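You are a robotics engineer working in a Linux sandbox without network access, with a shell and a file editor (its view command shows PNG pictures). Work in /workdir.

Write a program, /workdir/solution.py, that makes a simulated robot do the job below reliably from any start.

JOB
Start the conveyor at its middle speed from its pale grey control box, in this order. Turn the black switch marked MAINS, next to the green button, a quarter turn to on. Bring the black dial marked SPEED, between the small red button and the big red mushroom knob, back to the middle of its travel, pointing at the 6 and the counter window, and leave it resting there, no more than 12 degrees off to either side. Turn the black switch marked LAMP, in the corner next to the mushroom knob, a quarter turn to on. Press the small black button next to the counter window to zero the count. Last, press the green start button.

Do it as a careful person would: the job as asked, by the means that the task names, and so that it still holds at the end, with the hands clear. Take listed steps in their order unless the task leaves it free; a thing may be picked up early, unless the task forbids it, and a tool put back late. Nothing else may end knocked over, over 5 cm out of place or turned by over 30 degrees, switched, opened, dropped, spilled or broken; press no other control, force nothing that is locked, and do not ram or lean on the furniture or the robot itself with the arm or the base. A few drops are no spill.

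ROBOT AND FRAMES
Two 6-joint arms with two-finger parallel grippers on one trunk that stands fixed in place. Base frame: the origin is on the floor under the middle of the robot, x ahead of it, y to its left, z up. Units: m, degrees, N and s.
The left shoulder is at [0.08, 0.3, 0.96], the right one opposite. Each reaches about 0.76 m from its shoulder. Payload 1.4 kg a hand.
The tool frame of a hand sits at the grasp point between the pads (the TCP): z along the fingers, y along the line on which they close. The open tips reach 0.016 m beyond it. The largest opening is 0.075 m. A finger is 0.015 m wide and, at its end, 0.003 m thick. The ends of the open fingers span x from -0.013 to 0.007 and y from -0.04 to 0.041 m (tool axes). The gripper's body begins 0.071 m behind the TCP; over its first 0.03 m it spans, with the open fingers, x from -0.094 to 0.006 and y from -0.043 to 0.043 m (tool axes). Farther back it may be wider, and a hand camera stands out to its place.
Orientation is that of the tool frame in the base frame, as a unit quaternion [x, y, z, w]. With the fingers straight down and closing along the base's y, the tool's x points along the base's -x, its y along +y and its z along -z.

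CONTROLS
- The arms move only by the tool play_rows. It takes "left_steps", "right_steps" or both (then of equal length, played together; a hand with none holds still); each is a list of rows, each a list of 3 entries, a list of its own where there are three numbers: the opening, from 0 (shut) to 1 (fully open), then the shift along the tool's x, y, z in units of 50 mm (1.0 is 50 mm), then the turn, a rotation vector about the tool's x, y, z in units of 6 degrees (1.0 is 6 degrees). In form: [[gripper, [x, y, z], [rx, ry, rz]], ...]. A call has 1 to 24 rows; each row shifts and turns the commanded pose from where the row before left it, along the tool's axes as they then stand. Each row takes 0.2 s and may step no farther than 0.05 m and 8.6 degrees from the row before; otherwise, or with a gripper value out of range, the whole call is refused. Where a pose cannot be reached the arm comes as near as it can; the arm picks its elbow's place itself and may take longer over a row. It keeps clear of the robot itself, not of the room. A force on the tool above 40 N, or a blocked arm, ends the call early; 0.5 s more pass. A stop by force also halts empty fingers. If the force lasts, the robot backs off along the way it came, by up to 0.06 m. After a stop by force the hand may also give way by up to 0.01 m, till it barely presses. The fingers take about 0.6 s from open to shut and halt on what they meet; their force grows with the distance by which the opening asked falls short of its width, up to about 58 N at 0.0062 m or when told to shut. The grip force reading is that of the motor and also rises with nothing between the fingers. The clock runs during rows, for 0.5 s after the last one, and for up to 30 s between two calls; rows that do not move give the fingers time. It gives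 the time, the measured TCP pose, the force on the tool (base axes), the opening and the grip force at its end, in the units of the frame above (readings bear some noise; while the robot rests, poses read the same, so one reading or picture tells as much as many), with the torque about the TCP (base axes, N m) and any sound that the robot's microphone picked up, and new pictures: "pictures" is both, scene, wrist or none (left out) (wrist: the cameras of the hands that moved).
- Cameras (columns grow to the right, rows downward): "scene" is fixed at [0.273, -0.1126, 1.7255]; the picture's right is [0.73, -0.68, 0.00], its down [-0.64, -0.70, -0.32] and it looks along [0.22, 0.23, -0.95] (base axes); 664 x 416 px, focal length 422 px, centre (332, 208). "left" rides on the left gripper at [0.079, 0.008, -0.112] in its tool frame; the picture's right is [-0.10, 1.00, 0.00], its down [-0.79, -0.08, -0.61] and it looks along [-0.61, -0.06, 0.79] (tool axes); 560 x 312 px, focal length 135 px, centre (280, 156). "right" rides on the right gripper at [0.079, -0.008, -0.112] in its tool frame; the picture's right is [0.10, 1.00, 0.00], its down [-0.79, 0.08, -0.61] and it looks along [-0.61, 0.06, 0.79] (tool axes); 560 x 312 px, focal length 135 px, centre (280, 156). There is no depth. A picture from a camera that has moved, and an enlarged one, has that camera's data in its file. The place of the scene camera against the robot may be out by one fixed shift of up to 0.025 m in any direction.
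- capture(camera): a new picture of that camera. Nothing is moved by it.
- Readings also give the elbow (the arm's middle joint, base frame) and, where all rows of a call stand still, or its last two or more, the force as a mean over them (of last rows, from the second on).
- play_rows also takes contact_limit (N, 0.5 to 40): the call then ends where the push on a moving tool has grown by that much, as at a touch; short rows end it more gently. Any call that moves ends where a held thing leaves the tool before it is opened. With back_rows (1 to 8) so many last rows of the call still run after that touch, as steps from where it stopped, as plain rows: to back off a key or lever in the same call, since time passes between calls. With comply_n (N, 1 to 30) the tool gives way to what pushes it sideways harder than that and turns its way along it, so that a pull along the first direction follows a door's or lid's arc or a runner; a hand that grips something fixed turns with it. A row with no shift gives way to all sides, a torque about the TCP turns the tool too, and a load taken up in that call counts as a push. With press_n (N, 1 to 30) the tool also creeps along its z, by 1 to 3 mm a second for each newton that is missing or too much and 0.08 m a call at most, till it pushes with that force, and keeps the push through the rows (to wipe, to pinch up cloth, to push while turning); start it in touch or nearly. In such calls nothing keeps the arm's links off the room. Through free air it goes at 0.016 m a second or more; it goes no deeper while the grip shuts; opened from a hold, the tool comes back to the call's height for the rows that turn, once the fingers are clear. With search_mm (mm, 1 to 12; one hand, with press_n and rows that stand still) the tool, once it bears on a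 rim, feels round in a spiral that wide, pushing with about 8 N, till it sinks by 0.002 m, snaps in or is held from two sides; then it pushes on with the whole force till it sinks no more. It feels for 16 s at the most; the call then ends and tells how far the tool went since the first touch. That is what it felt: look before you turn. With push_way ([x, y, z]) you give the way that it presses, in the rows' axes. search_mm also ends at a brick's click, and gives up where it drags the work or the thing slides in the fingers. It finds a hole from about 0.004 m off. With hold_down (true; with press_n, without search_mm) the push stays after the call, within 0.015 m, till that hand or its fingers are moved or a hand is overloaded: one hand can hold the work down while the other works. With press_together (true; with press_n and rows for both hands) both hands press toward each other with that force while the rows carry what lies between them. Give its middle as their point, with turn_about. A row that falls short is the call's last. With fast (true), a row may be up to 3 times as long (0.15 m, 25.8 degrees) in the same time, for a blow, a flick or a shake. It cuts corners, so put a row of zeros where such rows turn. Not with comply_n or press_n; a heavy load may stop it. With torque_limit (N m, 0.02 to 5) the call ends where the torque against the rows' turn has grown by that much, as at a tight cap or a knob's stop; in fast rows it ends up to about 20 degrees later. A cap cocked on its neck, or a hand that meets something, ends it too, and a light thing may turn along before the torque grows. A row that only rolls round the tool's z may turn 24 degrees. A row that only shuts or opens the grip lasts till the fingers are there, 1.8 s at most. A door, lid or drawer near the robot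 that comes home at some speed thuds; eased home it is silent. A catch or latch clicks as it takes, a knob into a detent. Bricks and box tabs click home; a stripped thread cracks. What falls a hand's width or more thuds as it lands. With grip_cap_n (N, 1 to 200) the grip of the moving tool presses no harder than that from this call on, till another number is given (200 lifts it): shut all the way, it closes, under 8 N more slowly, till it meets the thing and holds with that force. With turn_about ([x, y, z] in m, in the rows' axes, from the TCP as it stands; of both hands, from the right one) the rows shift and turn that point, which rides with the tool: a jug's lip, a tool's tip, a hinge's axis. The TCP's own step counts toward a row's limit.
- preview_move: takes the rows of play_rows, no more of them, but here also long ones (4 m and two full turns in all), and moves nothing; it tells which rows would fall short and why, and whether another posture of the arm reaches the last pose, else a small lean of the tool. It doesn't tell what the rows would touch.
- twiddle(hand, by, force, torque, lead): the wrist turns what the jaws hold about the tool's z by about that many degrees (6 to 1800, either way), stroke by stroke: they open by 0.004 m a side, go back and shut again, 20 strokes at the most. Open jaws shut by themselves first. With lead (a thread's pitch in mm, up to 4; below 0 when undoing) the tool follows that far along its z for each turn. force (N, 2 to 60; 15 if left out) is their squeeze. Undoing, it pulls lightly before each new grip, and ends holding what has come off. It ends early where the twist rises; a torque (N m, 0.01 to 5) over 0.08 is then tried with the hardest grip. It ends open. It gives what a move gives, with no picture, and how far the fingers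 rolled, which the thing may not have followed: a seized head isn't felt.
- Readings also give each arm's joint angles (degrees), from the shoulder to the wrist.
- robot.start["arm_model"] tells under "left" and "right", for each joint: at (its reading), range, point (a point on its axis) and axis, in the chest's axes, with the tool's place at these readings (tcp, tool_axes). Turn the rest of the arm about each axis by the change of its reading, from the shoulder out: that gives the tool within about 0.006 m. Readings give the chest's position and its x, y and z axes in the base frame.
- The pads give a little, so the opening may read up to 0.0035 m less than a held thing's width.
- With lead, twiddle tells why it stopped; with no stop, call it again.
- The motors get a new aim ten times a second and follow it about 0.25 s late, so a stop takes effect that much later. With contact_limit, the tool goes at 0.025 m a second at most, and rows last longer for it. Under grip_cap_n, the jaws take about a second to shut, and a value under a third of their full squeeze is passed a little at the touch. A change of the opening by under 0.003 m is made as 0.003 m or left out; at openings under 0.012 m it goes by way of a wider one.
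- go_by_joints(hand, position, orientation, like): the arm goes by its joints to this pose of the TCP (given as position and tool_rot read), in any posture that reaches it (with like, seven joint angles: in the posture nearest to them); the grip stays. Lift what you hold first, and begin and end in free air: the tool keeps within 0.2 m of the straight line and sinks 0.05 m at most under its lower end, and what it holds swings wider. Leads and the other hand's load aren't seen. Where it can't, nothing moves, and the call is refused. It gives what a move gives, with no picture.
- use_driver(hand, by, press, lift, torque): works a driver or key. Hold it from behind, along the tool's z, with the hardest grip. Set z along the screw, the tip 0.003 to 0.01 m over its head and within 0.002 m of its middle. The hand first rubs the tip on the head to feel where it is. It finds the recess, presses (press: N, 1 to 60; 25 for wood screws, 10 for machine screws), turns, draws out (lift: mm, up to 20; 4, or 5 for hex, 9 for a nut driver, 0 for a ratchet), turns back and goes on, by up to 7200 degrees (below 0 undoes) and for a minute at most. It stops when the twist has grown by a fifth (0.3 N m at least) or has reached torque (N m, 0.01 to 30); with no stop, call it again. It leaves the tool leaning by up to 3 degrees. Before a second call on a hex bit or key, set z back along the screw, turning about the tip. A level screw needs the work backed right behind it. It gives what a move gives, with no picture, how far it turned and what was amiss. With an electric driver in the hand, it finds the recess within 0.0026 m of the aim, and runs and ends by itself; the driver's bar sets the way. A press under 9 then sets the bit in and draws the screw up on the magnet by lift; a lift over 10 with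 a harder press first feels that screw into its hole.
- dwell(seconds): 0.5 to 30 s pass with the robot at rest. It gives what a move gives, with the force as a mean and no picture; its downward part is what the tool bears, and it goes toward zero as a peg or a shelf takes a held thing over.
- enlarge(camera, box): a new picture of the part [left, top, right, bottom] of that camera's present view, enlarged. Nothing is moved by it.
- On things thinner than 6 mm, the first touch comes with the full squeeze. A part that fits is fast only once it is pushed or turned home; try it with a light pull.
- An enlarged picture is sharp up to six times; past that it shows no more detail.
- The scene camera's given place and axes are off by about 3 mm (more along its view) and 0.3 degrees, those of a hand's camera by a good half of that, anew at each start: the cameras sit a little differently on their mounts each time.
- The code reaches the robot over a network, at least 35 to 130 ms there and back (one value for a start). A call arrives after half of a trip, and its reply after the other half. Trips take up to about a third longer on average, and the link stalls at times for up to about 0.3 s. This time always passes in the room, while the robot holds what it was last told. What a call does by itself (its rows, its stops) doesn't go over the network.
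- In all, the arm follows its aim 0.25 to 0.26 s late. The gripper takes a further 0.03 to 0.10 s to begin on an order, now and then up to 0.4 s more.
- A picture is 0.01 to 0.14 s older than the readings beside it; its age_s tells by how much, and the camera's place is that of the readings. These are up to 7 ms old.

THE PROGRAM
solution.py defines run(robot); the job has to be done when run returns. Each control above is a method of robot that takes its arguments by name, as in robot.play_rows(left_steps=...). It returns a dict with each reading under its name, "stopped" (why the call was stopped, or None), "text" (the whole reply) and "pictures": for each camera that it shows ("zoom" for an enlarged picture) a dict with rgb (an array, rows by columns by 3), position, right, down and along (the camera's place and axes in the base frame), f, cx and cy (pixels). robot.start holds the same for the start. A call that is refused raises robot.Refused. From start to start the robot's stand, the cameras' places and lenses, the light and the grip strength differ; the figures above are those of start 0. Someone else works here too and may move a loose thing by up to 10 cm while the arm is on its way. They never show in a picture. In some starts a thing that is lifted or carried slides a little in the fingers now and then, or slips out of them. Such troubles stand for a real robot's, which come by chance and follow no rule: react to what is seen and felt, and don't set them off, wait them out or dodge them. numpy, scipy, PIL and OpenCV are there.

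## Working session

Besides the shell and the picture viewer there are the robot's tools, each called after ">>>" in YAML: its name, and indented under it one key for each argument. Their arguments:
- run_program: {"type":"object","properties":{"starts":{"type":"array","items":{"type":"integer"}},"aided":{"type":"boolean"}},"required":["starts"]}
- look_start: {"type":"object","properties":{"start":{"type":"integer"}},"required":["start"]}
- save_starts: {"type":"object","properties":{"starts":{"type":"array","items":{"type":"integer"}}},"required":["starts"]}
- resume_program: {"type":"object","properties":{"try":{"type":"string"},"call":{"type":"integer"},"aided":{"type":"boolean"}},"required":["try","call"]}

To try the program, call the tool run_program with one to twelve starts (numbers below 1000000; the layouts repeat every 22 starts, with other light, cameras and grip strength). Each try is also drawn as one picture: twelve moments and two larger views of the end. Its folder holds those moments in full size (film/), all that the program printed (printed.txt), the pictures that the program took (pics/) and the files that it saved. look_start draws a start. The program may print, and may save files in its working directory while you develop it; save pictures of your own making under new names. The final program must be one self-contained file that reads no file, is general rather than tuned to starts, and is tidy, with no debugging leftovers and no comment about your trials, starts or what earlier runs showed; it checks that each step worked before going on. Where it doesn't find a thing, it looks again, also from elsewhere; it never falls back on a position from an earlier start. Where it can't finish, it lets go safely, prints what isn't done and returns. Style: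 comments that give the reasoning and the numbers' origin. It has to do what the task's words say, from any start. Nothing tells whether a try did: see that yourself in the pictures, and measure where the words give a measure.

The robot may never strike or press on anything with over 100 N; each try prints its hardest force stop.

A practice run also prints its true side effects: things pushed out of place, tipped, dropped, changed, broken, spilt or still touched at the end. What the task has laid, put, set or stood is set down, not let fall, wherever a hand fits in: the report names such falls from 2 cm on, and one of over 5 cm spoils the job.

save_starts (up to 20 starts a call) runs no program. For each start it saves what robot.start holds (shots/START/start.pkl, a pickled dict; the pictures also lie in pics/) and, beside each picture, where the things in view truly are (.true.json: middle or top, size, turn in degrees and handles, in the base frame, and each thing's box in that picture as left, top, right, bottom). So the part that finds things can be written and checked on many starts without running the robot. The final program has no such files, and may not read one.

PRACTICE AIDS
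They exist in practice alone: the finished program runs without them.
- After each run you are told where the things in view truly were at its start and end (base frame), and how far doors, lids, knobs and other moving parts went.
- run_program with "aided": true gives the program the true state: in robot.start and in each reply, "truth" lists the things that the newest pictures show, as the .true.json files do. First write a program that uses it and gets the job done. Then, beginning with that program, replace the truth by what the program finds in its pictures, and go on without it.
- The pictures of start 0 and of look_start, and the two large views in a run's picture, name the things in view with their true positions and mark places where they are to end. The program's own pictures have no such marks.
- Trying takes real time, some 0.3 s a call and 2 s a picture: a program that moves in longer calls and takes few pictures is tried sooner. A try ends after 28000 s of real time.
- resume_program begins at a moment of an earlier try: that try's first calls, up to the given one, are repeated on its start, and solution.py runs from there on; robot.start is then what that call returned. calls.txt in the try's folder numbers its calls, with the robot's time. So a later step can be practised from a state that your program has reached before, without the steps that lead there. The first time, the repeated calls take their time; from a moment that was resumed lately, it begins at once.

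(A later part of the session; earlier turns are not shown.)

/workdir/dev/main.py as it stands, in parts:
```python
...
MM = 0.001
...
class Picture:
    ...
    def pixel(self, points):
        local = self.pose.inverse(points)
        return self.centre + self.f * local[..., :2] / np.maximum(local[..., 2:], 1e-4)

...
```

```bash
cd /workdir && ls && wc dev/main.py && cat dev/main.py
```

```text
dev
pics
runs
shots
solution.py
start0
view
  768  4682 37047 dev/main.py
"""Start the conveyor from its control box: MAINS on, SPEED to 6, LAMP on, ZERO, START.

The arm's readings are several millimetres and degrees out, which is too much for
16 mm buttons. So the hand's camera finds its own place from the print on the
box's face, and every approach is corrected by that. The box lies near the end of
the arm's reach, where the fingers cannot stand upright: they lean as little as the
reach allows, pinch a knob's bar and roll it round.

Lengths are in metres, except in the box's frame and where MM is written; angles
are in degrees.
"""
import itertools
from collections import namedtuple
from functools import lru_cache

import cv2
import numpy as np
from PIL import Image, ImageDraw, ImageFont
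from scipy.optimize import least_squares
from scipy.spatial.transform import Rotation

MM = 0.001
UP = np.array([0.0, 0.0, 1.0])

# ------------------------------------------------------------------ the box
# A drawing of the face in mm, measured on enlarged pictures of it. The origin is on
# the face under MAINS; x runs down the print, y along the row of buttons, z up.
# Where the box stands and how its knobs are set is found anew in every run.

# Each printed word: its text, the x and y of its middle, its height and width.
PRINT = [
    ("BELT", -87.0, -1.1, 10.3, 37.0), ("DRIVE", -87.1, 43.7, 10.5, 44.2),
    ("JUGS", -86.6, 101.5, 7.8, 29.1), ("3-9", -69.5, -13.8, 7.9, 14.8),
    ("m/min", -69.6, 10.9, 7.7, 27.1), ("120 W", -69.7, 46.1, 7.7, 29.8),
    ("0", -31.5, -0.2, 13.0, 8.5), ("1", -0.2, 27.4, 10.9, 4.8),
    ("3", 18.3, 136.4, 11.1, 7.7), ("6", -26.6, 161.9, 11.3, 7.2),
    ("9", 18.1, 187.7, 11.1, 7.3), ("ZERO", -39.4, 197.8, 7.8, 29.1),
    ("LAMP", -33.5, 241.5, 8.4, 30.5), ("MAINS", 38.1, -0.1, 10.0, 42.5),
    ("START", 38.0, 60.2, 9.7, 43.0), ("STOP", 37.8, 108.3, 11.4, 42.2),
    ("SPEED", 37.8, 162.4, 9.2, 43.7), ("EMERGENCY", 37.6, 228.6, 6.8, 60.4),
]
CORNERS = [(-100, -32), (-100, 266), (46, -32), (46, 266)]
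MIDDLE = (-27, 117)
BARE_SPOTS = [(-50, -15), (-45, 25), (-55, 85), (-30, 100), (-25, 135), (22, 30),
              (20, 84), (-90, 150), (-90, 195), (-25, 195)]

# A knob's angle counts clockwise from pointing up the print, at the 0 or the 6.
# A switch rests on its stop, so it is turned a little past it. The dial may be 12
# degrees off; 5 leaves room for the error in reading its pointer.
Knob = namedtuple("Knob", "name at travel goal overturn tolerance")
MAINS = Knob("MAINS switch", (0, 0), (0, 90), 90, 4, 7)
SPEED = Knob("SPEED dial", (0, 162), (-110, 110), 0, 0, 5)
LAMP = Knob("LAMP switch", (-66, 241.7), (0, 90), 90, 4, 7)
Button = namedtuple("Button", "name at radius")
ZERO = Button("ZERO button", (-63, 198), 8)
START = Button("START button", (0, 60), 12)
STOP_AT, MUSHROOM_AT, PILOT_AT = (0, 108), (1.5, 228), (-39, 60)

# Heights over the face. A knob is a bar, 33 by 9 mm, on a disc 7 mm high.
BUTTON_TOP, BAR_TOP, MUSHROOM_TOP = 10, 25, 32
PINCH_HEIGHT = 14   # about 12 mm of the bar between the pads, clear of the disc
TRAVEL_HEIGHT = 80  # over the mushroom knob even with the arm's sag and errors

# ----------------------------------------------------------------- the hand
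TIP = np.array([0, 0, 16]) * MM  # middle of the fingers' ends, in the tool frame
TIP_HALF_WIDTH = 5               # mm along the tool's x: the end is a flat chisel
# The corner of a fingertip that the hand's camera sees highest; y is counted
# outward from the pad.
TIP_CORNER = np.array([4.5, 1.2, 16]) * MM
STRADDLE = 0.38     # 28 mm open: 9 mm of room on each side of a bar
PINCH_FORCE = 20    # N: turns a knob, yet lets the leaning pads pivot on the bar
TORQUE_LIMIT = 0.5  # N m: the knobs turn with about 0.12, so this is a stop


class Setback(Exception):
    """A step went wrong; the message tells what was seen."""


# ----------------------------------------------------------------- geometry
def rotation(vector):
    return Rotation.from_rotvec(vector).as_matrix()


def wrap(angle):
    return (angle + 180) % 360 - 180


class Pose:
    """A rigid frame. Calling it carries points from this frame into its parent."""

    def __init__(self, axes, origin):
        self.axes, self.origin = np.asarray(axes, float), np.asarray(origin, float)

    @classmethod
    def from_rows(cls, rows, origin):
        """From three rounded axes, made square to each other again."""
        return cls(Rotation.from_matrix(np.transpose(rows)).as_matrix(), origin)

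    def __call__(self, points):
        return np.asarray(points) @ self.axes.T + self.origin

    def __matmul__(self, other):
        return Pose(self.axes @ other.axes, self(other.origin))

    @property
    def inverse(self):
        return Pose(self.axes.T, -self.axes.T @ self.origin)

    @property
    def yaw(self):
        """Heading of this frame's y (a hand's closing line) from the parent's y."""
        return np.degrees(np.arctan2(-self.axes[0, 1], self.axes[1, 1]))

    @property
    def angle(self):
        return np.degrees(Rotation.from_matrix(self.axes).magnitude())


def on_box(box, xy, height=0):
    """Base-frame place of points that are given in mm on the box's drawing."""
    xy = np.asarray(xy, float)
    return box(np.concatenate([xy, np.full_like(xy[..., :1], height)], -1) * MM)


# ------------------------------------------------------------------- seeing
class Picture:
    def __init__(self, shot):
        self.rgb = np.asarray(shot["rgb"], np.float32)
        self.grey = cv2.cvtColor(self.rgb, cv2.COLOR_RGB2GRAY)
        self.size = np.array(self.grey.shape[::-1])
        self.pose = Pose.from_rows([shot["right"], shot["down"], shot["along"]], shot["position"])
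        self.f = shot["f"]
        self.centre = np.array([shot["cx"], shot["cy"]]) - 0.5  # as an array index

    def pixel(self, points):
        local = self.pose.inverse(points)
        return self.centre + self.f * local[..., :2] / np.maximum(local[..., 2:], 1e-4)

    def ray(self, pixel):
        way = self.pose.axes @ [*((pixel - self.centre) / self.f), 1]
        return way / np.linalg.norm(way)

    def shows(self, points):
        pixel = self.pixel(points)
        return np.all((pixel >= 0) & (pixel <= self.size - 1), -1)

    def sample(self, points, image=None):
        pixel = np.clip(self.pixel(points), 0, self.size - 1).astype(np.float32)
        flat = pixel.reshape(len(pixel), -1, 2)
        values = cv2.remap(self.grey if image is None else image, flat, None, cv2.INTER_LINEAR)
        return values.reshape(pixel.shape[:-1])

    def window(self, points):
        """The part of this picture that holds the points, for enlarging."""
        pixel = self.pixel(points)
        low = np.clip(pixel.min(0), 0, self.size - 24)
        high = np.clip(pixel.max(0), low + 24, self.size)
        return [int(v) for v in (*low, *high)]


def colour_spots(picture, channel, strength):
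    """Rays to the compact spots in which one colour channel stands out."""
    others = np.delete(picture.rgb, channel, -1).max(-1)
    excess = (picture.rgb[..., channel] - others) / (picture.rgb.sum(-1) + 30)
    _, _, stats, middles = cv2.connectedComponentsWithStats((excess > strength).astype(np.uint8))
    width, height, area = stats[:, 2:].T
    compact = (area >= 12) & (area > 0.45 * width * height) & (np.maximum(width, height) < 110)
    largest = sorted(np.flatnonzero(compact), key=lambda i: -area[i])[:25]
    return [picture.ray(middles[i]) for i in largest]


def guess_boxes(picture):
    """Rough poses of the box from its coloured buttons, the likeliest first.

    The box lies level, so the rays to two buttons and the known distance between
    them give its place, height and heading. A right guess finds the bare face pale
    and every control, black or coloured, dark in at least one channel.
    """
    # Excess colour: about 0.45 on the red buttons against 0.17 on a brown floor,
    # and 0.28 on the green button against 0.07 on the green bench.
    reds, greens = colour_spots(picture, 0, 0.24), colour_spots(picture, 1, 0.14)
    pairs = [(g, r, START.at, BUTTON_TOP) for g in greens for r in reds]
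    pairs += [(m, r, MUSHROOM_AT, MUSHROOM_TOP) for m, r in itertools.permutations(reds, 2)]
    eye, paleness = picture.pose.origin, picture.rgb.min(-1)
    levels = np.arange(0.55, min(1.1, eye[2] - 0.05), 0.002)  # any bench's height
    controls = [MAINS.at, SPEED.at, LAMP.at, ZERO.at, START.at, STOP_AT, MUSHROOM_AT]
    guesses = []
    for other_ray, stop_ray, other_at, other_top in pairs:
        if max(other_ray[2], stop_ray[2]) > -0.1:
            continue
        stop = eye + np.outer(levels + BUTTON_TOP * MM - eye[2], stop_ray / stop_ray[2])
        other = eye + np.outer(levels + other_top * MM - eye[2], other_ray / other_ray[2])
        seen, drawn = (other - stop)[:, :2] / MM, np.subtract(other_at, STOP_AT)
        miss = np.abs(np.linalg.norm(seen, axis=1) - np.linalg.norm(drawn))
        i = miss.argmin()
        if miss[i] > 2:
            continue
        axes = rotation(UP * (np.arctan2(*seen[i, ::-1]) - np.arctan2(*drawn[::-1])))
        box = Pose(axes, stop[i] - axes @ [*STOP_AT, BUTTON_TOP] * MM)
        bare, dark = on_box(box, BARE_SPOTS), on_box(box, controls, BUTTON_TOP)
        contrast = (picture.sample(bare, paleness) * picture.shows(bare)).mean()
        contrast -= picture.sample(dark, paleness)[picture.shows(dark)].mean()
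        if contrast > 15:
            guesses.append((contrast, box))
    return [box for _, box in sorted(guesses, key=lambda guess: -guess[0])[:3]]


CELL = 0.5  # mm a pixel, in the straightened views of the face


@lru_cache(None)
def lettering(text, height, width):
    """A word in Pillow's built-in sans serif, stretched to its size on the face."""
    sheet = Image.new("L", (1000, 200))
    ImageDraw.Draw(sheet).text((20, 20), text, 255, ImageFont.load_default(120), stroke_width=2)
    ink = np.array(sheet.crop(sheet.getbbox()), np.float32)
    size = round(width / CELL), round(height / CELL)
    return np.pad(cv2.resize(ink, size, interpolation=cv2.INTER_AREA), 4)


def find_word(picture, box, word, reach):
    """The ray to a printed word, sought within reach (mm) of where box puts it."""
    text, x, y, height, width = word
    spots = on_box(box, [(x, y), (x + 1, y), (x, y + 1)])
    pixels = picture.pixel(spots)
    pixels_per_mm = (pixels[1:] - pixels[0]).T
    if not picture.shows(spots[0]) or np.linalg.norm(pixels_per_mm, -2) < 0.3:
        return None
    # Blur the lettering as much as the slanting view blurs the print.
    blur = np.hypot(0.5, 0.7 * np.linalg.norm(np.linalg.inv(pixels_per_mm), axis=1)) / CELL
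    model = cv2.GaussianBlur(lettering(text, height, width), (0, 0), blur[1], sigmaY=blur[0],
                             borderType=cv2.BORDER_CONSTANT)
    n = int(reach / CELL)
    shape = np.array(model.shape) + 2 * n
    cells = np.moveaxis(np.indices(shape), 0, -1) - (shape - 1) / 2
    patch = cv2.GaussianBlur(picture.sample(on_box(box, (x, y) + cells * CELL)), (0, 0), 1)
    # Ink is what is thin and darker than its surroundings: that drops knobs, fingers
    # and glare. A little grain keeps blank, overexposed areas from scoring.
    paint = cv2.morphologyEx(patch, cv2.MORPH_CLOSE, np.ones((13, 13)))
    grain = np.random.default_rng(0).normal(0, 0.005, patch.shape).astype(np.float32)
    score = cv2.matchTemplate(1 - (patch + 5) / (paint + 5) + grain, model, cv2.TM_CCOEFF_NORMED)
    i, j = np.unravel_index(score.argmax(), score.shape)
    if score[i, j] < 0.6 or not (0 < i < 2 * n and 0 < j < 2 * n):  # in full view: 0.9
        return None
    before, after = score[[i - 1, i], [j, j - 1]], score[[i + 1, i], [j, j + 1]]
    vertex = 0.5 * (before - after) / (before + after - 2 * score[i, j] - 1e-9)
    return on_box(box, (x, y) + ((i - n, j - n) + vertex) * CELL) - picture.pose.origin


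def fit_box(eye, rays, marks, prior, start, focus, tolerance):
    """The box's pose in which the rays from eye meet their marks (x, y in mm).

    Returns the pose, how many marks agree with it, and its uncertainty at focus.
    The six unknowns shift the prior pose and turn it about focus, in units of what
    the readings may be out by, so the prior settles what the marks leave open.
    """
    slack = np.repeat([0.02, np.radians(5)], 3)
    noise = 0.3  # mm: how well a word is placed

    def moved(change):
        shift, turn = np.split(change * slack, 2)
        return Pose(rotation(turn), focus + shift) @ Pose(np.eye(3), -focus) @ prior

    def misses(change):
        box = moved(change)
        local, ways = box.inverse(eye), rays @ box.axes
        return (local - ways * local[2] / ways[:, 2:])[:, :2] / MM - marks

    def linearised(change):
        miss = misses(change)
        return miss, np.stack([misses(change + d) - miss for d in 1e-4 * np.eye(6)], -1) / 1e-4

    so_far = start @ prior.inverse
    change = np.r_[so_far(focus) - focus, Rotation.from_matrix(so_far.axes).as_rotvec()] / slack
    miss, slope = linearised(change)
    # Any three words fix a pose; the three that most others agree with win.
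    trios = np.array(list(itertools.combinations(range(len(marks)), 3)))
    a, b = slope[trios].reshape(-1, 6, 6) / noise, miss[trios].reshape(-1, 6, 1) / noise
    at = a.transpose(0, 2, 1)
    steps = -np.linalg.solve(at @ a + np.eye(6), at @ b + change[:, None])[..., 0]
    off = np.linalg.norm(miss + np.einsum("nij,kj->kni", slope, steps), axis=-1) / tolerance
    cost = (np.minimum(off, 1) ** 2).sum(1) + 0.03 * ((change + steps) ** 2).sum(1)
    weight = agree = off[cost.argmin()] < 1
    for _ in range(6):
        row_weight = np.repeat(weight, 2) / noise
        a = slope.reshape(-1, 6) * row_weight[:, None]
        normal = a.T @ a + np.eye(6)
        change = change - np.linalg.solve(normal, a.T @ (miss.ravel() * row_weight) + change)
        miss, slope = linearised(change)
        weight = agree / np.hypot(1, np.linalg.norm(miss, axis=1) / (2 * noise))
    doubt = slack[0] * np.sqrt(np.trace(np.linalg.inv(normal)[:3, :3]))
    return moved(change), np.sum(np.linalg.norm(miss, axis=1) < 4 * noise), doubt


def locate_box(picture, prior, focus):
    """The box's pose from its print, sought coarse to fine from prior; or None."""
    box, eye = prior, picture.pose.origin
    for reach in (30, 10, 3):
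        found = [(find_word(picture, box, word, reach), word[1:3]) for word in PRINT]
        found = [pair for pair in found if pair[0] is not None]
        if len(found) < 4:
            return None
        rays, marks = map(np.array, zip(*found))
        box, agreeing, doubt = fit_box(eye, rays, marks, prior, box, focus, 1 + reach / 10)
    # Five words leave four numbers to spare, too many to agree by chance.
    return box if agreeing >= 5 and doubt < 0.012 * np.linalg.norm(focus - eye) else None


def pointer_angle(picture, box, knob):
    """The angle of the white line on a knob's bar, or None if it isn't plain.
< truncated lines 320-458 >
...ept."""
        self.move(self.aim(TIP) + by, self.aim.yaw + yaw, stride=0.008)

    def roll(self, by):
        """Turn the pinched knob about the upright through the fingertips.

        Returns whether it went all the way, rather than to a stop.
        """
        path = self.line_to(self.aim(TIP), self.aim.yaw + by, stride=0.008)
        return self.play(path, torque_limit=TORQUE_LIMIT) is None

    def set_fingers(self, opening):
        self.opening = opening
        self.play([self.command], grip_cap_n=PINCH_FORCE)


# ------------------------------------------------------------------ the job
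class Job:
    TRIES = 4

    def __init__(self, robot):
        self.robot = robot
        self.arms = [Arm(robot, "left"), Arm(robot, "right")]
        self.box = None        # the box's pose, as it seems from the hand's latest fix
        self.fixed_at = None   # the tool's pose at that fix
        self.picture = None    # the hand camera's latest picture
        self.mount_error = np.zeros(3)

    # Looking
    def enlarge(self, camera, window):
        reply = self.robot.enlarge(camera=camera, box=window)
        self.arm.clicks += "click" in str(reply.get("heard"))
        picture = Picture(reply["pictures"]["zoom"])
        if camera == self.arm.side:
            picture.pose.origin = picture.pose.origin - self.arm.tool.axes @ self.mount_error
        return picture

    def close_up(self, points):
        """An enlarged picture of these points from the working hand's camera."""
        whole = Picture(self.robot.start["pictures"][self.arm.side])
        whole.pose = self.arm.tool @ self.arm.rest.inverse @ whole.pose
        return self.enlarge(self.arm.side, whole.window(points))

    def look(self):
        """Fix the hand's place against the box. Returns whether that worked."""
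        width, height = Picture(self.robot.start["pictures"][self.arm.side]).size
        # The hand itself fills the picture's lower third; its far sides show the room.
        window = [int(v) for v in (0.2 * width, 0.03 * height, 0.8 * width, 0.635 * height)]
        self.picture = self.enlarge(self.arm.side, window)
        for prior in [self.box] + guess_boxes(self.picture):
            box = locate_box(self.picture, prior, self.arm.tool(TIP))
            if box is not None:
                self.box, self.fixed_at = box, self.arm.tool
                return True
        return False

    def hand_on_box(self):
        """Look, and give the fingertips' place (mm) and the hand's yaw on the box.

        The readings' error changes only with posture, so where the fingers hide the
        print, a fix from nearly the same posture still serves.
        """
        if not self.look():
            since = self.fixed_at.inverse @ self.arm.tool
            if since.angle > 20 or np.linalg.norm(since.origin) > 0.1:
                raise Setback("the hand's camera can't make out the print")
        hand = self.box.inverse @ self.arm.tool
        return hand(TIP) / MM, hand.yaw

    def spot_box(self, shots):
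        """The box's pose from any of these cameras' pictures, or None."""
        for camera, shot in shots.items():
            whole = Picture(shot)
            for guess in guess_boxes(whole):
                picture = self.enlarge(camera, whole.window(on_box(guess, CORNERS)))
                box = locate_box(picture, guess, on_box(guess, MIDDLE))
                if box is not None:
                    return box
        return None

    def find_box(self):
        """Find the box and take the arm whose shoulder is nearer to it.

        If no camera shows it at first, the left hand rises and turns on the spot,
        which gives its camera new views and uncovers others for the scene camera.
        """
        self.box = self.spot_box(self.robot.start["pictures"])
        for back, yaw in ((0, -45), (0.08, 0), (0.08, -90), (0.08, 45)):
            if self.box is None:
                self.arm.move(self.arm.rest(TIP) + [-back, 0, 0.08], yaw)
                self.box = self.spot_box({camera: self.robot.capture(camera=camera)["pictures"][camera]
                                          for camera in ("scene", self.arm.side)})
        if self.box is None:
            raise Setback("no camera shows the control box")
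        middle = on_box(self.box, MIDDLE)
        self.arm = min(self.arms, key=lambda arm: np.linalg.norm(middle - arm.pivots[0]))

    def measure_mount(self):
        """Measure how far the hand's camera sits from its given place, by the fingertips.

        The two open tips and the shut pair are three known points; a picture of each
        state is the background for the other. Returns whether the three rays agree.
        """
        arm, corners, views = self.arm, [], []
        span = [TIP + np.array([x, y, 0]) * MM for x in (-20, 20) for y in (-50, 50)]
        for opening, sides in ((1.0, (-1, 1)), (0.0, (0,))):
            arm.set_fingers(opening)
            views.append((self.close_up(arm.tool(span)), arm.tool))
            corners.append([TIP_CORNER * (1, side, 1) + (0, side * arm.width / 2, 0) for side in sides])
        rows, gaps = [], []
        for (picture, tool), (without, _), points in zip(views, views[::-1], corners):
            for corner in points:
                pixel = fingertip_pixel(picture, without, tool(corner))
                if pixel is None:
                    return False
                way = picture.ray(pixel) @ tool.axes
                rows.append(np.eye(3) - np.outer(way, way))
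                gaps.append(rows[-1] @ (tool.inverse(picture.pose.origin) - corner))
        rows, gaps = np.vstack(rows), np.concatenate(gaps)
        error = np.linalg.lstsq(rows, gaps, rcond=None)[0]
        # The mount is good to some 2 mm, so 10 mm would be a wrong measurement.
        if np.abs(rows @ error - gaps).max() > 0.7 * MM or np.linalg.norm(error) > 10 * MM:
            return False
        self.mount_error = error
        return True

    def survey(self):
        """Take a first fix with the hand's camera, and measure that camera's mount.

        Until then the box may be 25 mm from where it seems, so the hand keeps high.
        If the fingertips stand out from no background, the given mount has to do.
        """
        measured = False
        for offset in ((-25, 30), (-50, -20), (-70, 60)):
            tip = on_box(self.box, np.add(MIDDLE, offset), TRAVEL_HEIGHT + 35)
            self.arm.move(tip, self.arm.bearing(tip))
            measured = measured or self.measure_mount()
            if self.look() and measured:
                return
        if self.fixed_at is None:
            raise Setback("the hand's camera can't make out the print")

    # Getting about
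    def rise(self, height=TRAVEL_HEIGHT):
        below = height * MM - self.box.inverse(self.arm.aim(TIP))[2]
        if below > 5 * MM:
            self.arm.move(self.arm.aim(TIP) + UP * below, self.arm.aim.yaw, stride=0.012)

    def travel(self, xy, yaw, opening):
        """Go over a point of the face; yaw is counted from the box's."""
        self.rise()
        self.arm.opening = opening
        self.arm.move(on_box(self.box, xy, TRAVEL_HEIGHT), self.box.yaw + yaw)

    def descend(self, xy, yaw, heights):
        """Lower the fingertips over xy in stages, looking and correcting at each.

        Friction lets the shoulder trail its command by about 8 mm, whichever way it
        last went. Going only downward keeps that lag the same, so each step comes
        out as asked. The last stage is begun only when the hand is within 3 mm.
        """
        arm = self.arm
        arm.move(on_box(self.box, xy, heights[0] - 8), self.box.yaw + yaw)
        place, yaw_now = self.hand_on_box()
        for height in heights[1:-1] + (heights[-2] - 2, heights[-2] - 4):
            arm.shift(on_box(self.box, xy, height) - arm.tool(TIP), wrap(yaw - yaw_now))
            place, yaw_now = self.hand_on_box()
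            if np.linalg.norm(place[:2] - xy) < 3:
                break
        arm.shift(on_box(self.box, xy, heights[-1]) - arm.tool(TIP), wrap(yaw - yaw_now))
        place, yaw_now = self.hand_on_box()
        return place, yaw_now

    def let_go(self):
        """Free the fingers from whatever they hold and lift them clear of the controls."""
        if self.arm.opening == 0 and self.arm.width > 4 * MM:
            self.arm.set_fingers(STRADDLE)
        self.rise()

    # Knobs
    def stroke(self, knob, angle, goal):
        """The hand's yaws on the box at the start and end of a turn from angle to goal.

        A bar can be pinched either way round; the way that lets the wrist do most of
        the turn is taken, and whatever is left waits for another stroke.
        """
        middle = wrap(self.arm.bearing(on_box(self.box, knob.at)) - self.box.yaw)
        low, high = middle - Arm.ROLL_RANGE, middle + Arm.ROLL_RANGE
        strokes = [(flip - angle, float(np.clip(flip - goal, low, high)))
                   for flip in (0, 180, -180) if low <= flip - angle <= high]
        return max(strokes, key=lambda yaws: round(abs(yaws[1] - yaws[0])))

    def read_knob(self, knob, expected):
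        """Read a knob's angle, looking along its bar if it stands as expected.

        The hand stands a quarter of the way to the middle of the face, which brings
        plenty of print into view. Failing that, it looks from other sides.
        """
        stand = knob.at + 0.25 * np.subtract(MIDDLE, knob.at)
        around = knob.at + 25 * np.array([(-1, -1), (-1, 1), (1, -1), (1, 1)])
        for view in (expected, 45, 10, 80):
            self.travel(stand, self.stroke(knob, view, view)[0], STRADDLE)
            if self.look():
                picture = self.close_up(on_box(self.box, around, BAR_TOP))
                angle = pointer_angle(picture, self.box, knob)
                if angle is not None:
                    return angle
        raise Setback(f"the pointer of the {knob.name} can't be made out")

    def twist(self, knob, angle):
        """Pinch the knob's bar, which stands at angle, and roll it toward its goal."""
        arm = self.arm
        first, last = self.stroke(knob, angle, knob.goal + knob.overturn)
        self.travel(knob.at, first, STRADDLE)
        place, _ = self.descend(knob.at, first, (58, 42, PINCH_HEIGHT))
        if place[2] > PINCH_HEIGHT + 3:
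            arm.shift(UP * (PINCH_HEIGHT - place[2]) * MM)
            place, _ = self.hand_on_box()
        if place[2] > BAR_TOP - 6 or np.linalg.norm(place[:2] - knob.at) > 7:
            raise Setback(f"the fingertips stand at {place.round()} mm, not astride the {knob.name}")
        arm.set_fingers(0.0)
        # The 9 mm bar reads up to 3.5 mm less in soft pads, and more in leaning ones.
        if not 5 * MM < arm.width < 20 * MM:
            raise Setback(f"the fingers shut to {arm.width / MM:.0f} mm on the {knob.name}")
        # The bar follows the pads, so the hand's true yaw tells what is left to turn.
        went_through = arm.roll(wrap(last - self.hand_on_box()[1]))
        if went_through and not knob.overturn:
            left = wrap(last - self.hand_on_box()[1])
            if abs(left) > 1.5:
                arm.roll(left)

    def set_knob(self, knob):
        angle, trouble = self.read_knob(knob, 45), None  # 45: between off and on
        for _ in range(self.TRIES):
            if abs(angle - knob.goal) <= knob.tolerance:
                break
            try:
                self.twist(knob, angle)
            except Setback as setback:
                trouble = setback
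            self.let_go()
            angle = self.read_knob(knob, knob.goal)
        if abs(angle - knob.goal) > knob.tolerance:
            raise Setback(f"the {knob.name} reads {angle:.0f} degrees, not {knob.goal}"
                          + (f" ({trouble})" if trouble else ""))
        return f"reads {angle:.0f} degrees"

    # Buttons
    def push(self, button):
        """Push a button with the shut fingertips. Returns whether it went down.

        The arm is a soft spring of about 0.4 N a millimetre, so the command goes on
        down in small steps till the button clicks, and one step more: 45 mm at most,
        which is under 20 N.
        """
        arm = self.arm
        yaw = wrap(arm.bearing(on_box(self.box, button.at)) - self.box.yaw)
        self.travel(button.at, yaw, 0.0)
        # Of the leaning chisel end, the lower corner touches first; aim half of it.
        slant = self.box.axes.T @ arm.aim.axes[:, 0] * TIP_HALF_WIDTH
        corner = slant * -np.sign(slant[2])
        target = button.at - corner[:2] / 2
        place, _ = self.descend(target, yaw, (52, 32, BUTTON_TOP + 10))
        if np.linalg.norm(place[:2] - target) > button.radius - 3:
            raise Setback(f"the fingertips stand at {place.round()} mm, not over the {button.name}")
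        clicks = arm.clicks
        for _ in range(9):
            clicked = arm.clicks > clicks
            arm.shift(-UP * 5 * MM)
            if clicked:
                break
        # A button goes in by 4 mm. Beside it, the fingertip would go down to the face.
        place = self.hand_on_box()[0] + corner
        sunk = 2.5 < BUTTON_TOP - place[2] < 7 and np.linalg.norm(place[:2] - button.at) < button.radius
        return arm.clicks > clicks or sunk

    def press(self, button):
        for _ in range(self.TRIES):
            try:
                done = self.push(button)
                trouble = f"the {button.name} neither clicked nor went down"
            except Setback as setback:
                done, trouble = False, setback
            self.let_go()
            if button is START and self.look():
                done = pilot_is_lit(self.picture, self.box)
                trouble = "the pilot lamp stays dark"
            if done:
                return "pressed"
        raise Setback(trouble)

    def withdraw(self):
        """Let go, and bring the hands back to where they began."""
        if self.fixed_at is not None:
            self.let_go()
        for arm in self.arms:
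            if arm.command is not arm.rest_joints:
                home = arm.rest(TIP)
                arm.opening = 1.0
                arm.move(home + UP * max(0, arm.aim(TIP)[2] - home[2]), arm.rest.yaw)


def run(robot):
    job = Job(robot)
    steps = [(job.set_knob, MAINS), (job.set_knob, SPEED), (job.set_knob, LAMP),
             (job.press, ZERO), (job.press, START)]
    try:
        job.find_box()
        job.survey()
        while steps:
            action, control = steps[0]
            print(f"{control.name}: {action(control)}")
            steps.pop(0)
    except (Setback, robot.Refused) as problem:
        print(f"Stopped, as {problem}. Not done: {', '.join(c.name for _, c in steps)}.")
    try:
        job.withdraw()
    except (Setback, robot.Refused) as problem:
        print(f"The hand is not back at its resting place, as {problem}.")
```

```bash
cd /workdir && sed -n 318,462p dev/main.py
```

```text
    along = np.concatenate([-np.cos(a), np.sin(a)], -1) * np.linspace(3, 12, 19)[:, None]
    across = np.concatenate([np.sin(a), np.cos(a)], -1) * np.linspace(-3.75, 3.75, 31)[:, None, None]
    grey = picture.sample(on_box(box, knob.at + along + across, BAR_TOP))
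    line = (grey[:, 7:-11] + grey[:, 9:-9] + grey[:, 11:-7]) / 3
    contrast = (line - np.maximum(grey[:, :-18], grey[:, 18:])).mean(-1).max(-1)
    return float(angles[contrast.argmax()]) if contrast.max() > 30 else None


def pilot_is_lit(picture, box):
    """Unlit, the pilot lamp is dark green; lit, it is as bright as the face."""
    ring = np.array([(np.cos(a), np.sin(a)) for a in np.arange(0, 2 * np.pi, 0.5)])
    lamp = np.median(picture.sample(on_box(box, PILOT_AT + 3 * ring, 3)))
    face = np.median(picture.sample(on_box(box, PILOT_AT + 15 * ring)))
    return lamp > 0.8 * face


def fingertip_pixel(picture, without, expected):
    """The top of the dark finger that is in picture, but not in without, near expected."""
    u, v = picture.pixel(expected).astype(int)
    half = int(0.1 * picture.f)  # 15 mm at the fingertips' distance
    left, top = max(u - half, 0), max(v - half, 0)
    darker = (without.rgb - picture.rgb).max(-1)[top:v + 2 * half, left:u + half]
    darker = cv2.GaussianBlur(darker, (0, 0), 1)
    finger = darker > max(12, 0.5 * np.percentile(darker, 92))
    count, labels, stats, _ = cv2.connectedComponentsWithStats(finger.astype(np.uint8))
    if count < 2:
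        return None
    rows, columns = np.nonzero(labels == 1 + stats[1:, 4].argmax())
    cap = rows <= rows.min() + half / 15  # its last millimetre
    return np.array([left + columns[cap].mean(), top + rows.min()])


# ------------------------------------------------------------------- moving
class Arm:
    """One arm, moved by the place of its fingertips and the yaw of its closing line."""

    JOINTS = [0, 1, 3, 4, 5, 6]  # the third of the seven readings is no joint
    ROLL_RANGE = 108             # the last joint's 118 degrees, less a margin

    def __init__(self, robot, side):
        self.robot, self.side = robot, side
        model = robot.start["arm_model"][side]
        chest = Pose.from_rows(robot.start["chest axes"], robot.start["chest position"])
        self.rest_joints = np.array(model["at"])[self.JOINTS]
        self.rest = chest @ Pose.from_rows(model["tool_axes"], model["tcp"])
        self.pivots = chest(np.array(model["point"])[self.JOINTS])
        axes = np.array(model["axis"])[self.JOINTS] @ chest.axes.T
        self.axes = axes / np.linalg.norm(axes, axis=1, keepdims=True)
        self.command = self.rest_joints  # rows are steps from the commanded pose
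        self.opening, self.clicks = 1.0, 0
        self.read(robot.start)

    def read(self, reply):
        self.joints = np.array(reply[f"{self.side}_joint angles"])[self.JOINTS]
        self.tool = Pose(Rotation.from_quat(reply[f"{self.side}_tool_rot"]).as_matrix(),
                         reply[f"{self.side}_position"])
        self.width = reply[f"{self.side}_gripper_width"]
        self.clicks += "click" in str(reply.get("heard"))

    def pose_at(self, joints):
        pose = Pose(np.eye(3), np.zeros(3))
        turns = rotation(self.axes * np.radians(joints - self.rest_joints)[:, None])
        for turn, pivot in zip(turns, self.pivots):
            pose = pose @ Pose(turn, pivot - turn @ pivot)
        return pose @ self.rest

    @property
    def aim(self):
        return self.pose_at(self.command)

    def bearing(self, point):
        """The hand's yaw at this point with the last joint in its middle."""
        x, y, _ = point - self.pivots[0]
        return np.degrees(np.arctan2(y, x))

    def joints_for(self, tip, yaw, seed):
        """The posture for this fingertip place and yaw in which the fingers lean least.

        A lean across the pads counts more, as it sets them askew on a bar. The elbow
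        stays 30 degrees short of straight, where small steps would swing it widely,
        and the wrist's pitch 12 degrees short of its end.
        """
        def costs(joints):
            tool = self.pose_at(joints)
            lean_along, lean_across = np.degrees(np.arcsin(tool.axes[2, :2]))
            return [*(5 * (tool(TIP) - tip) / MM), 5 * wrap(tool.yaw - yaw),
                    lean_along / 15, lean_across / 10,
                    np.logaddexp(0, (44 - joints[2]) / 2), np.logaddexp(0, (joints[3] - 76) / 2)]

        joints = least_squares(costs, seed, method="lm", xtol=1e-6).x
        tool = self.pose_at(joints)
        # Leaning by over 55 degrees, the hand's camera would come down onto the box.
        if np.linalg.norm(tool(TIP) - tip) > 2 * MM or -tool.axes[2, 2] < np.cos(np.radians(55)):
            raise Setback(f"{np.round(tip, 3)} is out of the {self.side} arm's reach")
        return joints

    def play(self, path, **options):
        """Send the arm through these postures. Returns why it was stopped, or None."""
        for first in range(0, len(path), 24):
            part, last, rows = path[first:first + 24], self.aim, []
            for pose in map(self.pose_at, part):
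                step, last = last.inverse @ pose, pose
                turn = Rotation.from_matrix(step.axes).as_rotvec(degrees=True)
                rows.append([self.opening, (step.origin / 0.05).tolist(), (turn / 6).tolist()])
            reply = self.robot.play_rows(**{f"{self.side}_steps": rows}, **options)
            self.read(reply)
            if reply["stopped"] or "out of reach" in reply["text"]:
                self.command = self.joints  # the rest of the command is given up
                return reply["stopped"] or "out of reach"
            self.command = part[-1]
        return None

    def line_to(self, tip, yaw, stride):
        """Postures along a straight line of the fingertips, one for each row."""
        tip_now, yaw_now = self.aim(TIP), self.aim.yaw
        count = int(max(np.linalg.norm(tip - tip_now) / stride, abs(yaw - yaw_now) / 4.5)) + 1
        path = [self.command]
        for share in np.arange(1, count + 1) / count:
            joints = self.joints_for(tip_now + share * (tip - tip_now),
                                     yaw_now + share * (yaw - yaw_now), path[-1])
            # A row may turn by 8.6 degrees at most, the change of lean included.
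            rows = int((self.pose_at(path[-1]).inverse @ self.pose_at(joints)).angle / 7) + 1
            path.extend(np.linspace(path[-1], joints, rows + 1)[1:])
        return path[1:]

    def move(self, tip, yaw, stride=0.02):
        stopped = self.play(self.line_to(tip, yaw, stride))
        if stopped:
            raise Setback(f"the arm was stopped: {stopped}")

    def shift(self, by, yaw=0):
        """A slow step from the present command, so the arm's lag behind it is kept."""
        self.move(self.aim(TIP) + by, self.aim.yaw + yaw, stride=0.008)

    def roll(self, by):
        """Turn the pinched knob about the upright through the fingertips.

        Returns whether it went all the way, rather than to a stop.
        """
        path = self.line_to(self.aim(TIP), self.aim.yaw + by, stride=0.008)
        return self.play(path, torque_limit=TORQUE_LIMIT) is None

    def set_fingers(self, opening):
        self.opening = opening
        self.play([self.command], grip_cap_n=PINCH_FORCE)
```

```bash
cd /workdir && cat dev/tile.py dev/lv.py dev/util.py; ls runs | tail -30; ls dev view
```

```text
import sys,numpy as np,cv2
from PIL import Image
out,cols=sys.argv[1],int(sys.argv[2])
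ims=[np.array(Image.open(f).convert('RGB')) for f in sys.argv[3:]]
H=max(i.shape[0] for i in ims);W=max(i.shape[1] for i in ims)
rows=(len(ims)+cols-1)//cols
o=np.zeros((rows*H,cols*W,3),np.uint8)
for k,(i,f) in enumerate(zip(ims,sys.argv[3:])):
    i=i.copy(); cv2.putText(i,'/'.join(f.split('/')[-3::2]),(3,14),0,0.45,(255,255,0),1)
    o[k//cols*H:k//cols*H+i.shape[0],k%cols*W:k%cols*W+i.shape[1]]=i
Image.fromarray(o).save(out)
import sys,pickle,numpy as np,cv2
from PIL import Image
L=pickle.load(open(sys.argv[1]+'/log.pkl','rb')); idx=eval(sys.argv[2]); ims=[]
for i in idx:
    im=np.array(L[i][1]['pictures']['zoom']['rgb']).copy(); cv2.putText(im,f'{i} {L[i][0]}',(3,14),0,.5,(255,255,0),1); ims.append(im)
while len(ims)%3: ims.append(0*ims[0])
Image.fromarray(np.vstack([np.hstack(ims[i:i+3]) for i in range(0,len(ims),3)])).save('view/a.png')
import json,numpy as np,cv2
from PIL import Image
def load(f):
    p=json.load(open(f.replace('.png','.json')))
    for k in ('position','right','down','along'): p[k]=np.array(p[k])
    p['rgb']=np.array(Image.open(f).convert('RGB'))
    return p
def proj(p,X):
    d=np.asarray(X)-p['position']; z=d@p['along']
    return np.stack([p['cx']+p['f']*(d@p['right'])/z-.5, p['cy']+p['f']*(d@p['down'])/z-.5],-1)
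def ortho(p,O,s=4,xr=(-110,55),yr=(-45,280),z=0):
    x=np.arange(xr[0]*s,xr[1]*s)/s/1000; y=np.arange(yr[0]*s,yr[1]*s)/s/1000
    X=np.stack(np.broadcast_arrays(x[:,None],y[None,:],z),-1)+O
    uv=proj(p,X).astype(np.float32)
    return cv2.remap(p['rgb'],uv[...,0],uv[...,1],cv2.INTER_CUBIC)
003_start1
004_start2
005_start1
005_start3
005_start4
005_start5
006_start1
007_start7
008_start2
dev:
arm.py
exp.py
kin.py
lv.py
main.py
o1.py
o2.py
o3.py
sheet.py
t1.py
t2.py
t3.py
t4.py
t5.py
tile.py
tr.py
util.py
vis.py

view:
a.png
b.png
sheet0.png
sheet12.png
sheet18.png
sheet6.png
```

```bash
cd /workdir && cat > dev/harness.py <<'EOF'


# ======================= development harness (not part of the final program)
import pickle, time, traceback
_LOG, _TXT = [], []
def _say(*a):
    _TXT.append(" ".join(str(x) for x in a))
def _r(x, n=1):
    return np.round(np.asarray(x, float), n).tolist()
class _Proxy:
    def __init__(self, robot):
        self._r = robot; self.start = robot.start; self.Refused = robot.Refused
    def __getattr__(self, name):
        f = getattr(self._r, name)
        def g(**k):
            rep = f(**k)
            _LOG.append((name, rep, k))
            if name == "play_rows":
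                side = "left" if "left_steps" in k else "right"
                _say(f"   #{len(_LOG)-1} t={rep['time']} rows={len(k[side+'_steps'])} stop={rep['stopped']} F={rep[side+'_ft_force']} T={rep[side+'_ft_torque']} w={rep[side+'_gripper_width']} ff={rep[side+'_finger_force']} heard={rep.get('heard')} q={rep[side+'_joint angles']}")
            else:
                _say(f"   #{len(_LOG)-1} {name} {k} heard={rep.get('heard')}")
            return rep
        return g
def _wrap(owner, name, show):
    f = getattr(owner, name) if not isinstance(owner, dict) else owner[name]
    def g(*a, **k):
        try:
            out = f(*a, **k)
        except Exception as e:
            _say(f"{name} RAISED {e!r}"); raise
        _say(name, show(out, *a, **k)); return out
    if isinstance(owner, dict): owner[name] = g
    else: setattr(owner, name, g)
def _box(b):
    return None if b is None else (_r(b.origin/MM), _r(Rotation.from_matrix(b.axes).as_rotvec(degrees=True)))
_wrap(globals(), "locate_box", lambda o, *a: _box(o))
_wrap(globals(), "fit_box", lambda o, e, r, *a: f"n={len(r)} agree={o[1]} doubt={o[2]/MM:.2f}")
_wrap(globals(), "pointer_angle", lambda o, *a: o)
_wrap(globals(), "pilot_is_lit", lambda o, *a: o)
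_wrap(globals(), "fingertip_pixel", lambda o, p, w, e: (o, p.pixel(e)))
_wrap(Job, "measure_mount", lambda o, s: (o, _r(s.mount_error/MM, 2)))
_wrap(Job, "hand_on_box", lambda o, s: (_r(o[0]), _r(o[1])))
_wrap(Job, "descend", lambda o, s, xy, yaw, h: ("wanted", _r(xy), _r(yaw), h[-1], "got", _r(o[0]), _r(o[1])))
_wrap(Job, "push", lambda o, s, b: (b.name, o))
_wrap(Job, "twist", lambda o, s, b, a: (b.name, a))
_wrap(Job, "read_knob", lambda o, s, b, a: (b.name, o))
_wrap(Arm, "roll", lambda o, s, by: (_r(by), o))
_run = run
def run(robot):
    t0 = time.process_time()
    try:
        _run(_Proxy(robot))
    except Exception:
        print(traceback.format_exc())
    finally:
        open("log.txt", "w").write("\n".join(_TXT))
        pickle.dump([("start", robot.start, {})][:0] + _LOG, open("log.pkl", "wb"))
        pickle.dump(robot.start, open("start.pkl", "wb"))
        print("cpu", round(time.process_time() - t0, 1), "calls", len(_LOG))
EOF
cat dev/main.py dev/harness.py > solution.py && python -c "import solution"
```

```text
(no output)
```

>>> run_program:
  starts: [2]

```text
start 2: the program ran to its end; ended at 130 s after 105 calls; force stops 0; side effects: none; picture: runs/009_start2/film.png
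truly, at the start (base frame, m): mains switch middle [0.612, -0.027, 0.805], turned to 0.0 degrees (shut 0.0, open 90.0); speed dial middle [0.612, 0.135, 0.805], turned to 90.0 degrees (shut -110.0, open 110.0); lamp switch middle [0.546, 0.215, 0.805], turned to 0.0 degrees (shut 0.0, open 90.0); zero button middle [0.549, 0.171, 0.8], slid to -0.0 (shut 0.0, open 0.004); start button middle [0.612, 0.033, 0.8], slid to -0.0 (shut 0.0, open 0.004); emergency stop knob middle [0.614, 0.201, 0.819], slid to 0.0 (shut 0.0, open 0.008); baseless vacuum jug middle [0.628, -0.428, 0.841], turned 150.0 degrees; based vacuum jug middle [0.671, -0.204, 0.841], turned 165.0 degrees; stop button middle [0.612, 0.081, 0.8], slid to -0.0 (shut 0.0, open 0.004); jug base middle [0.695, -0.21, 0.96], turned 165.0 degrees; jug lid middle [0.647, -0.439, 0.729], turned to 0.0 degrees (shut 0.0, open 70.0); jug lid middle [0.692, -0.209, 0.729], turned to 0.0 degrees (shut 0.0, open 70.0)
truly, at the end (base frame, m): mains switch middle [0.612, -0.027, 0.805], turned to 90.0 degrees (shut 0.0, open 90.0); speed dial middle [0.612, 0.135, 0.805], turned to 0.9 degrees (shut -110.0, open 110.0); lamp switch middle [0.546, 0.215, 0.805], turned to 90.0 degrees (shut 0.0, open 90.0); zero button middle [0.549, 0.171, 0.8], slid to -0.0 (shut 0.0, open 0.004); start button middle [0.612, 0.033, 0.8], slid to -0.0 (shut 0.0, open 0.004); emergency stop knob middle [0.614, 0.201, 0.819], slid to 0.0 (shut 0.0, open 0.008); baseless vacuum jug middle [0.628, -0.428, 0.841], turned 150.0 degrees; based vacuum jug middle [0.671, -0.204, 0.841], turned 165.0 degrees; stop button middle [0.612, 0.081, 0.8], slid to -0.0 (shut 0.0, open 0.004); jug base middle [0.695, -0.21, 0.96], turned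 165.0 degrees; jug lid middle [0.647, -0.439, 0.729], turned to 0.0 degrees (shut 0.0, open 70.0); jug lid middle [0.692, -0.209, 0.729], turned to 0.0 degrees (shut 0.0, open 70.0)
truly, parts that move: mains switch turns from 0 (shut) to 90 (open) degrees: 0 at the start, 0 to 90 on the way, 90 at the end; speed dial turns from -110 (shut) to 110 (open) degrees: 90 at the start, 0.9 to 90.1 on the way, 0.9 at the end; lamp switch turns from 0 (shut) to 90 (open) degrees: 0 at the start, 0 to 90 on the way, 90 at the end; zero button slides from 0 (shut) to 4 (open) mm: -0 at the start, -0 to 4 on the way, -0 at the end; start button slides from 0 (shut) to 4 (open) mm: -0 at the start, -0 to 3 on the way, -0 at the end; emergency stop knob slides from 0 (shut) to 8 (open) mm: 0 at the start, 0 to 0 on the way, 0 at the end; stop button slides from 0 (shut) to 4 (open) mm: -0 at the start, -0 to -0 on the way, -0 at the end; jug lid turns from 0 (shut) to 70 (open) degrees: 0 at the start, 0 to 0 on the way, 0 at the end
MAINS switch: reads 90 degrees
SPEED dial: reads 0 degrees
LAMP switch: reads 90 degrees
ZERO button: pressed
START button: pressed
cpu 6.0 calls 105
```

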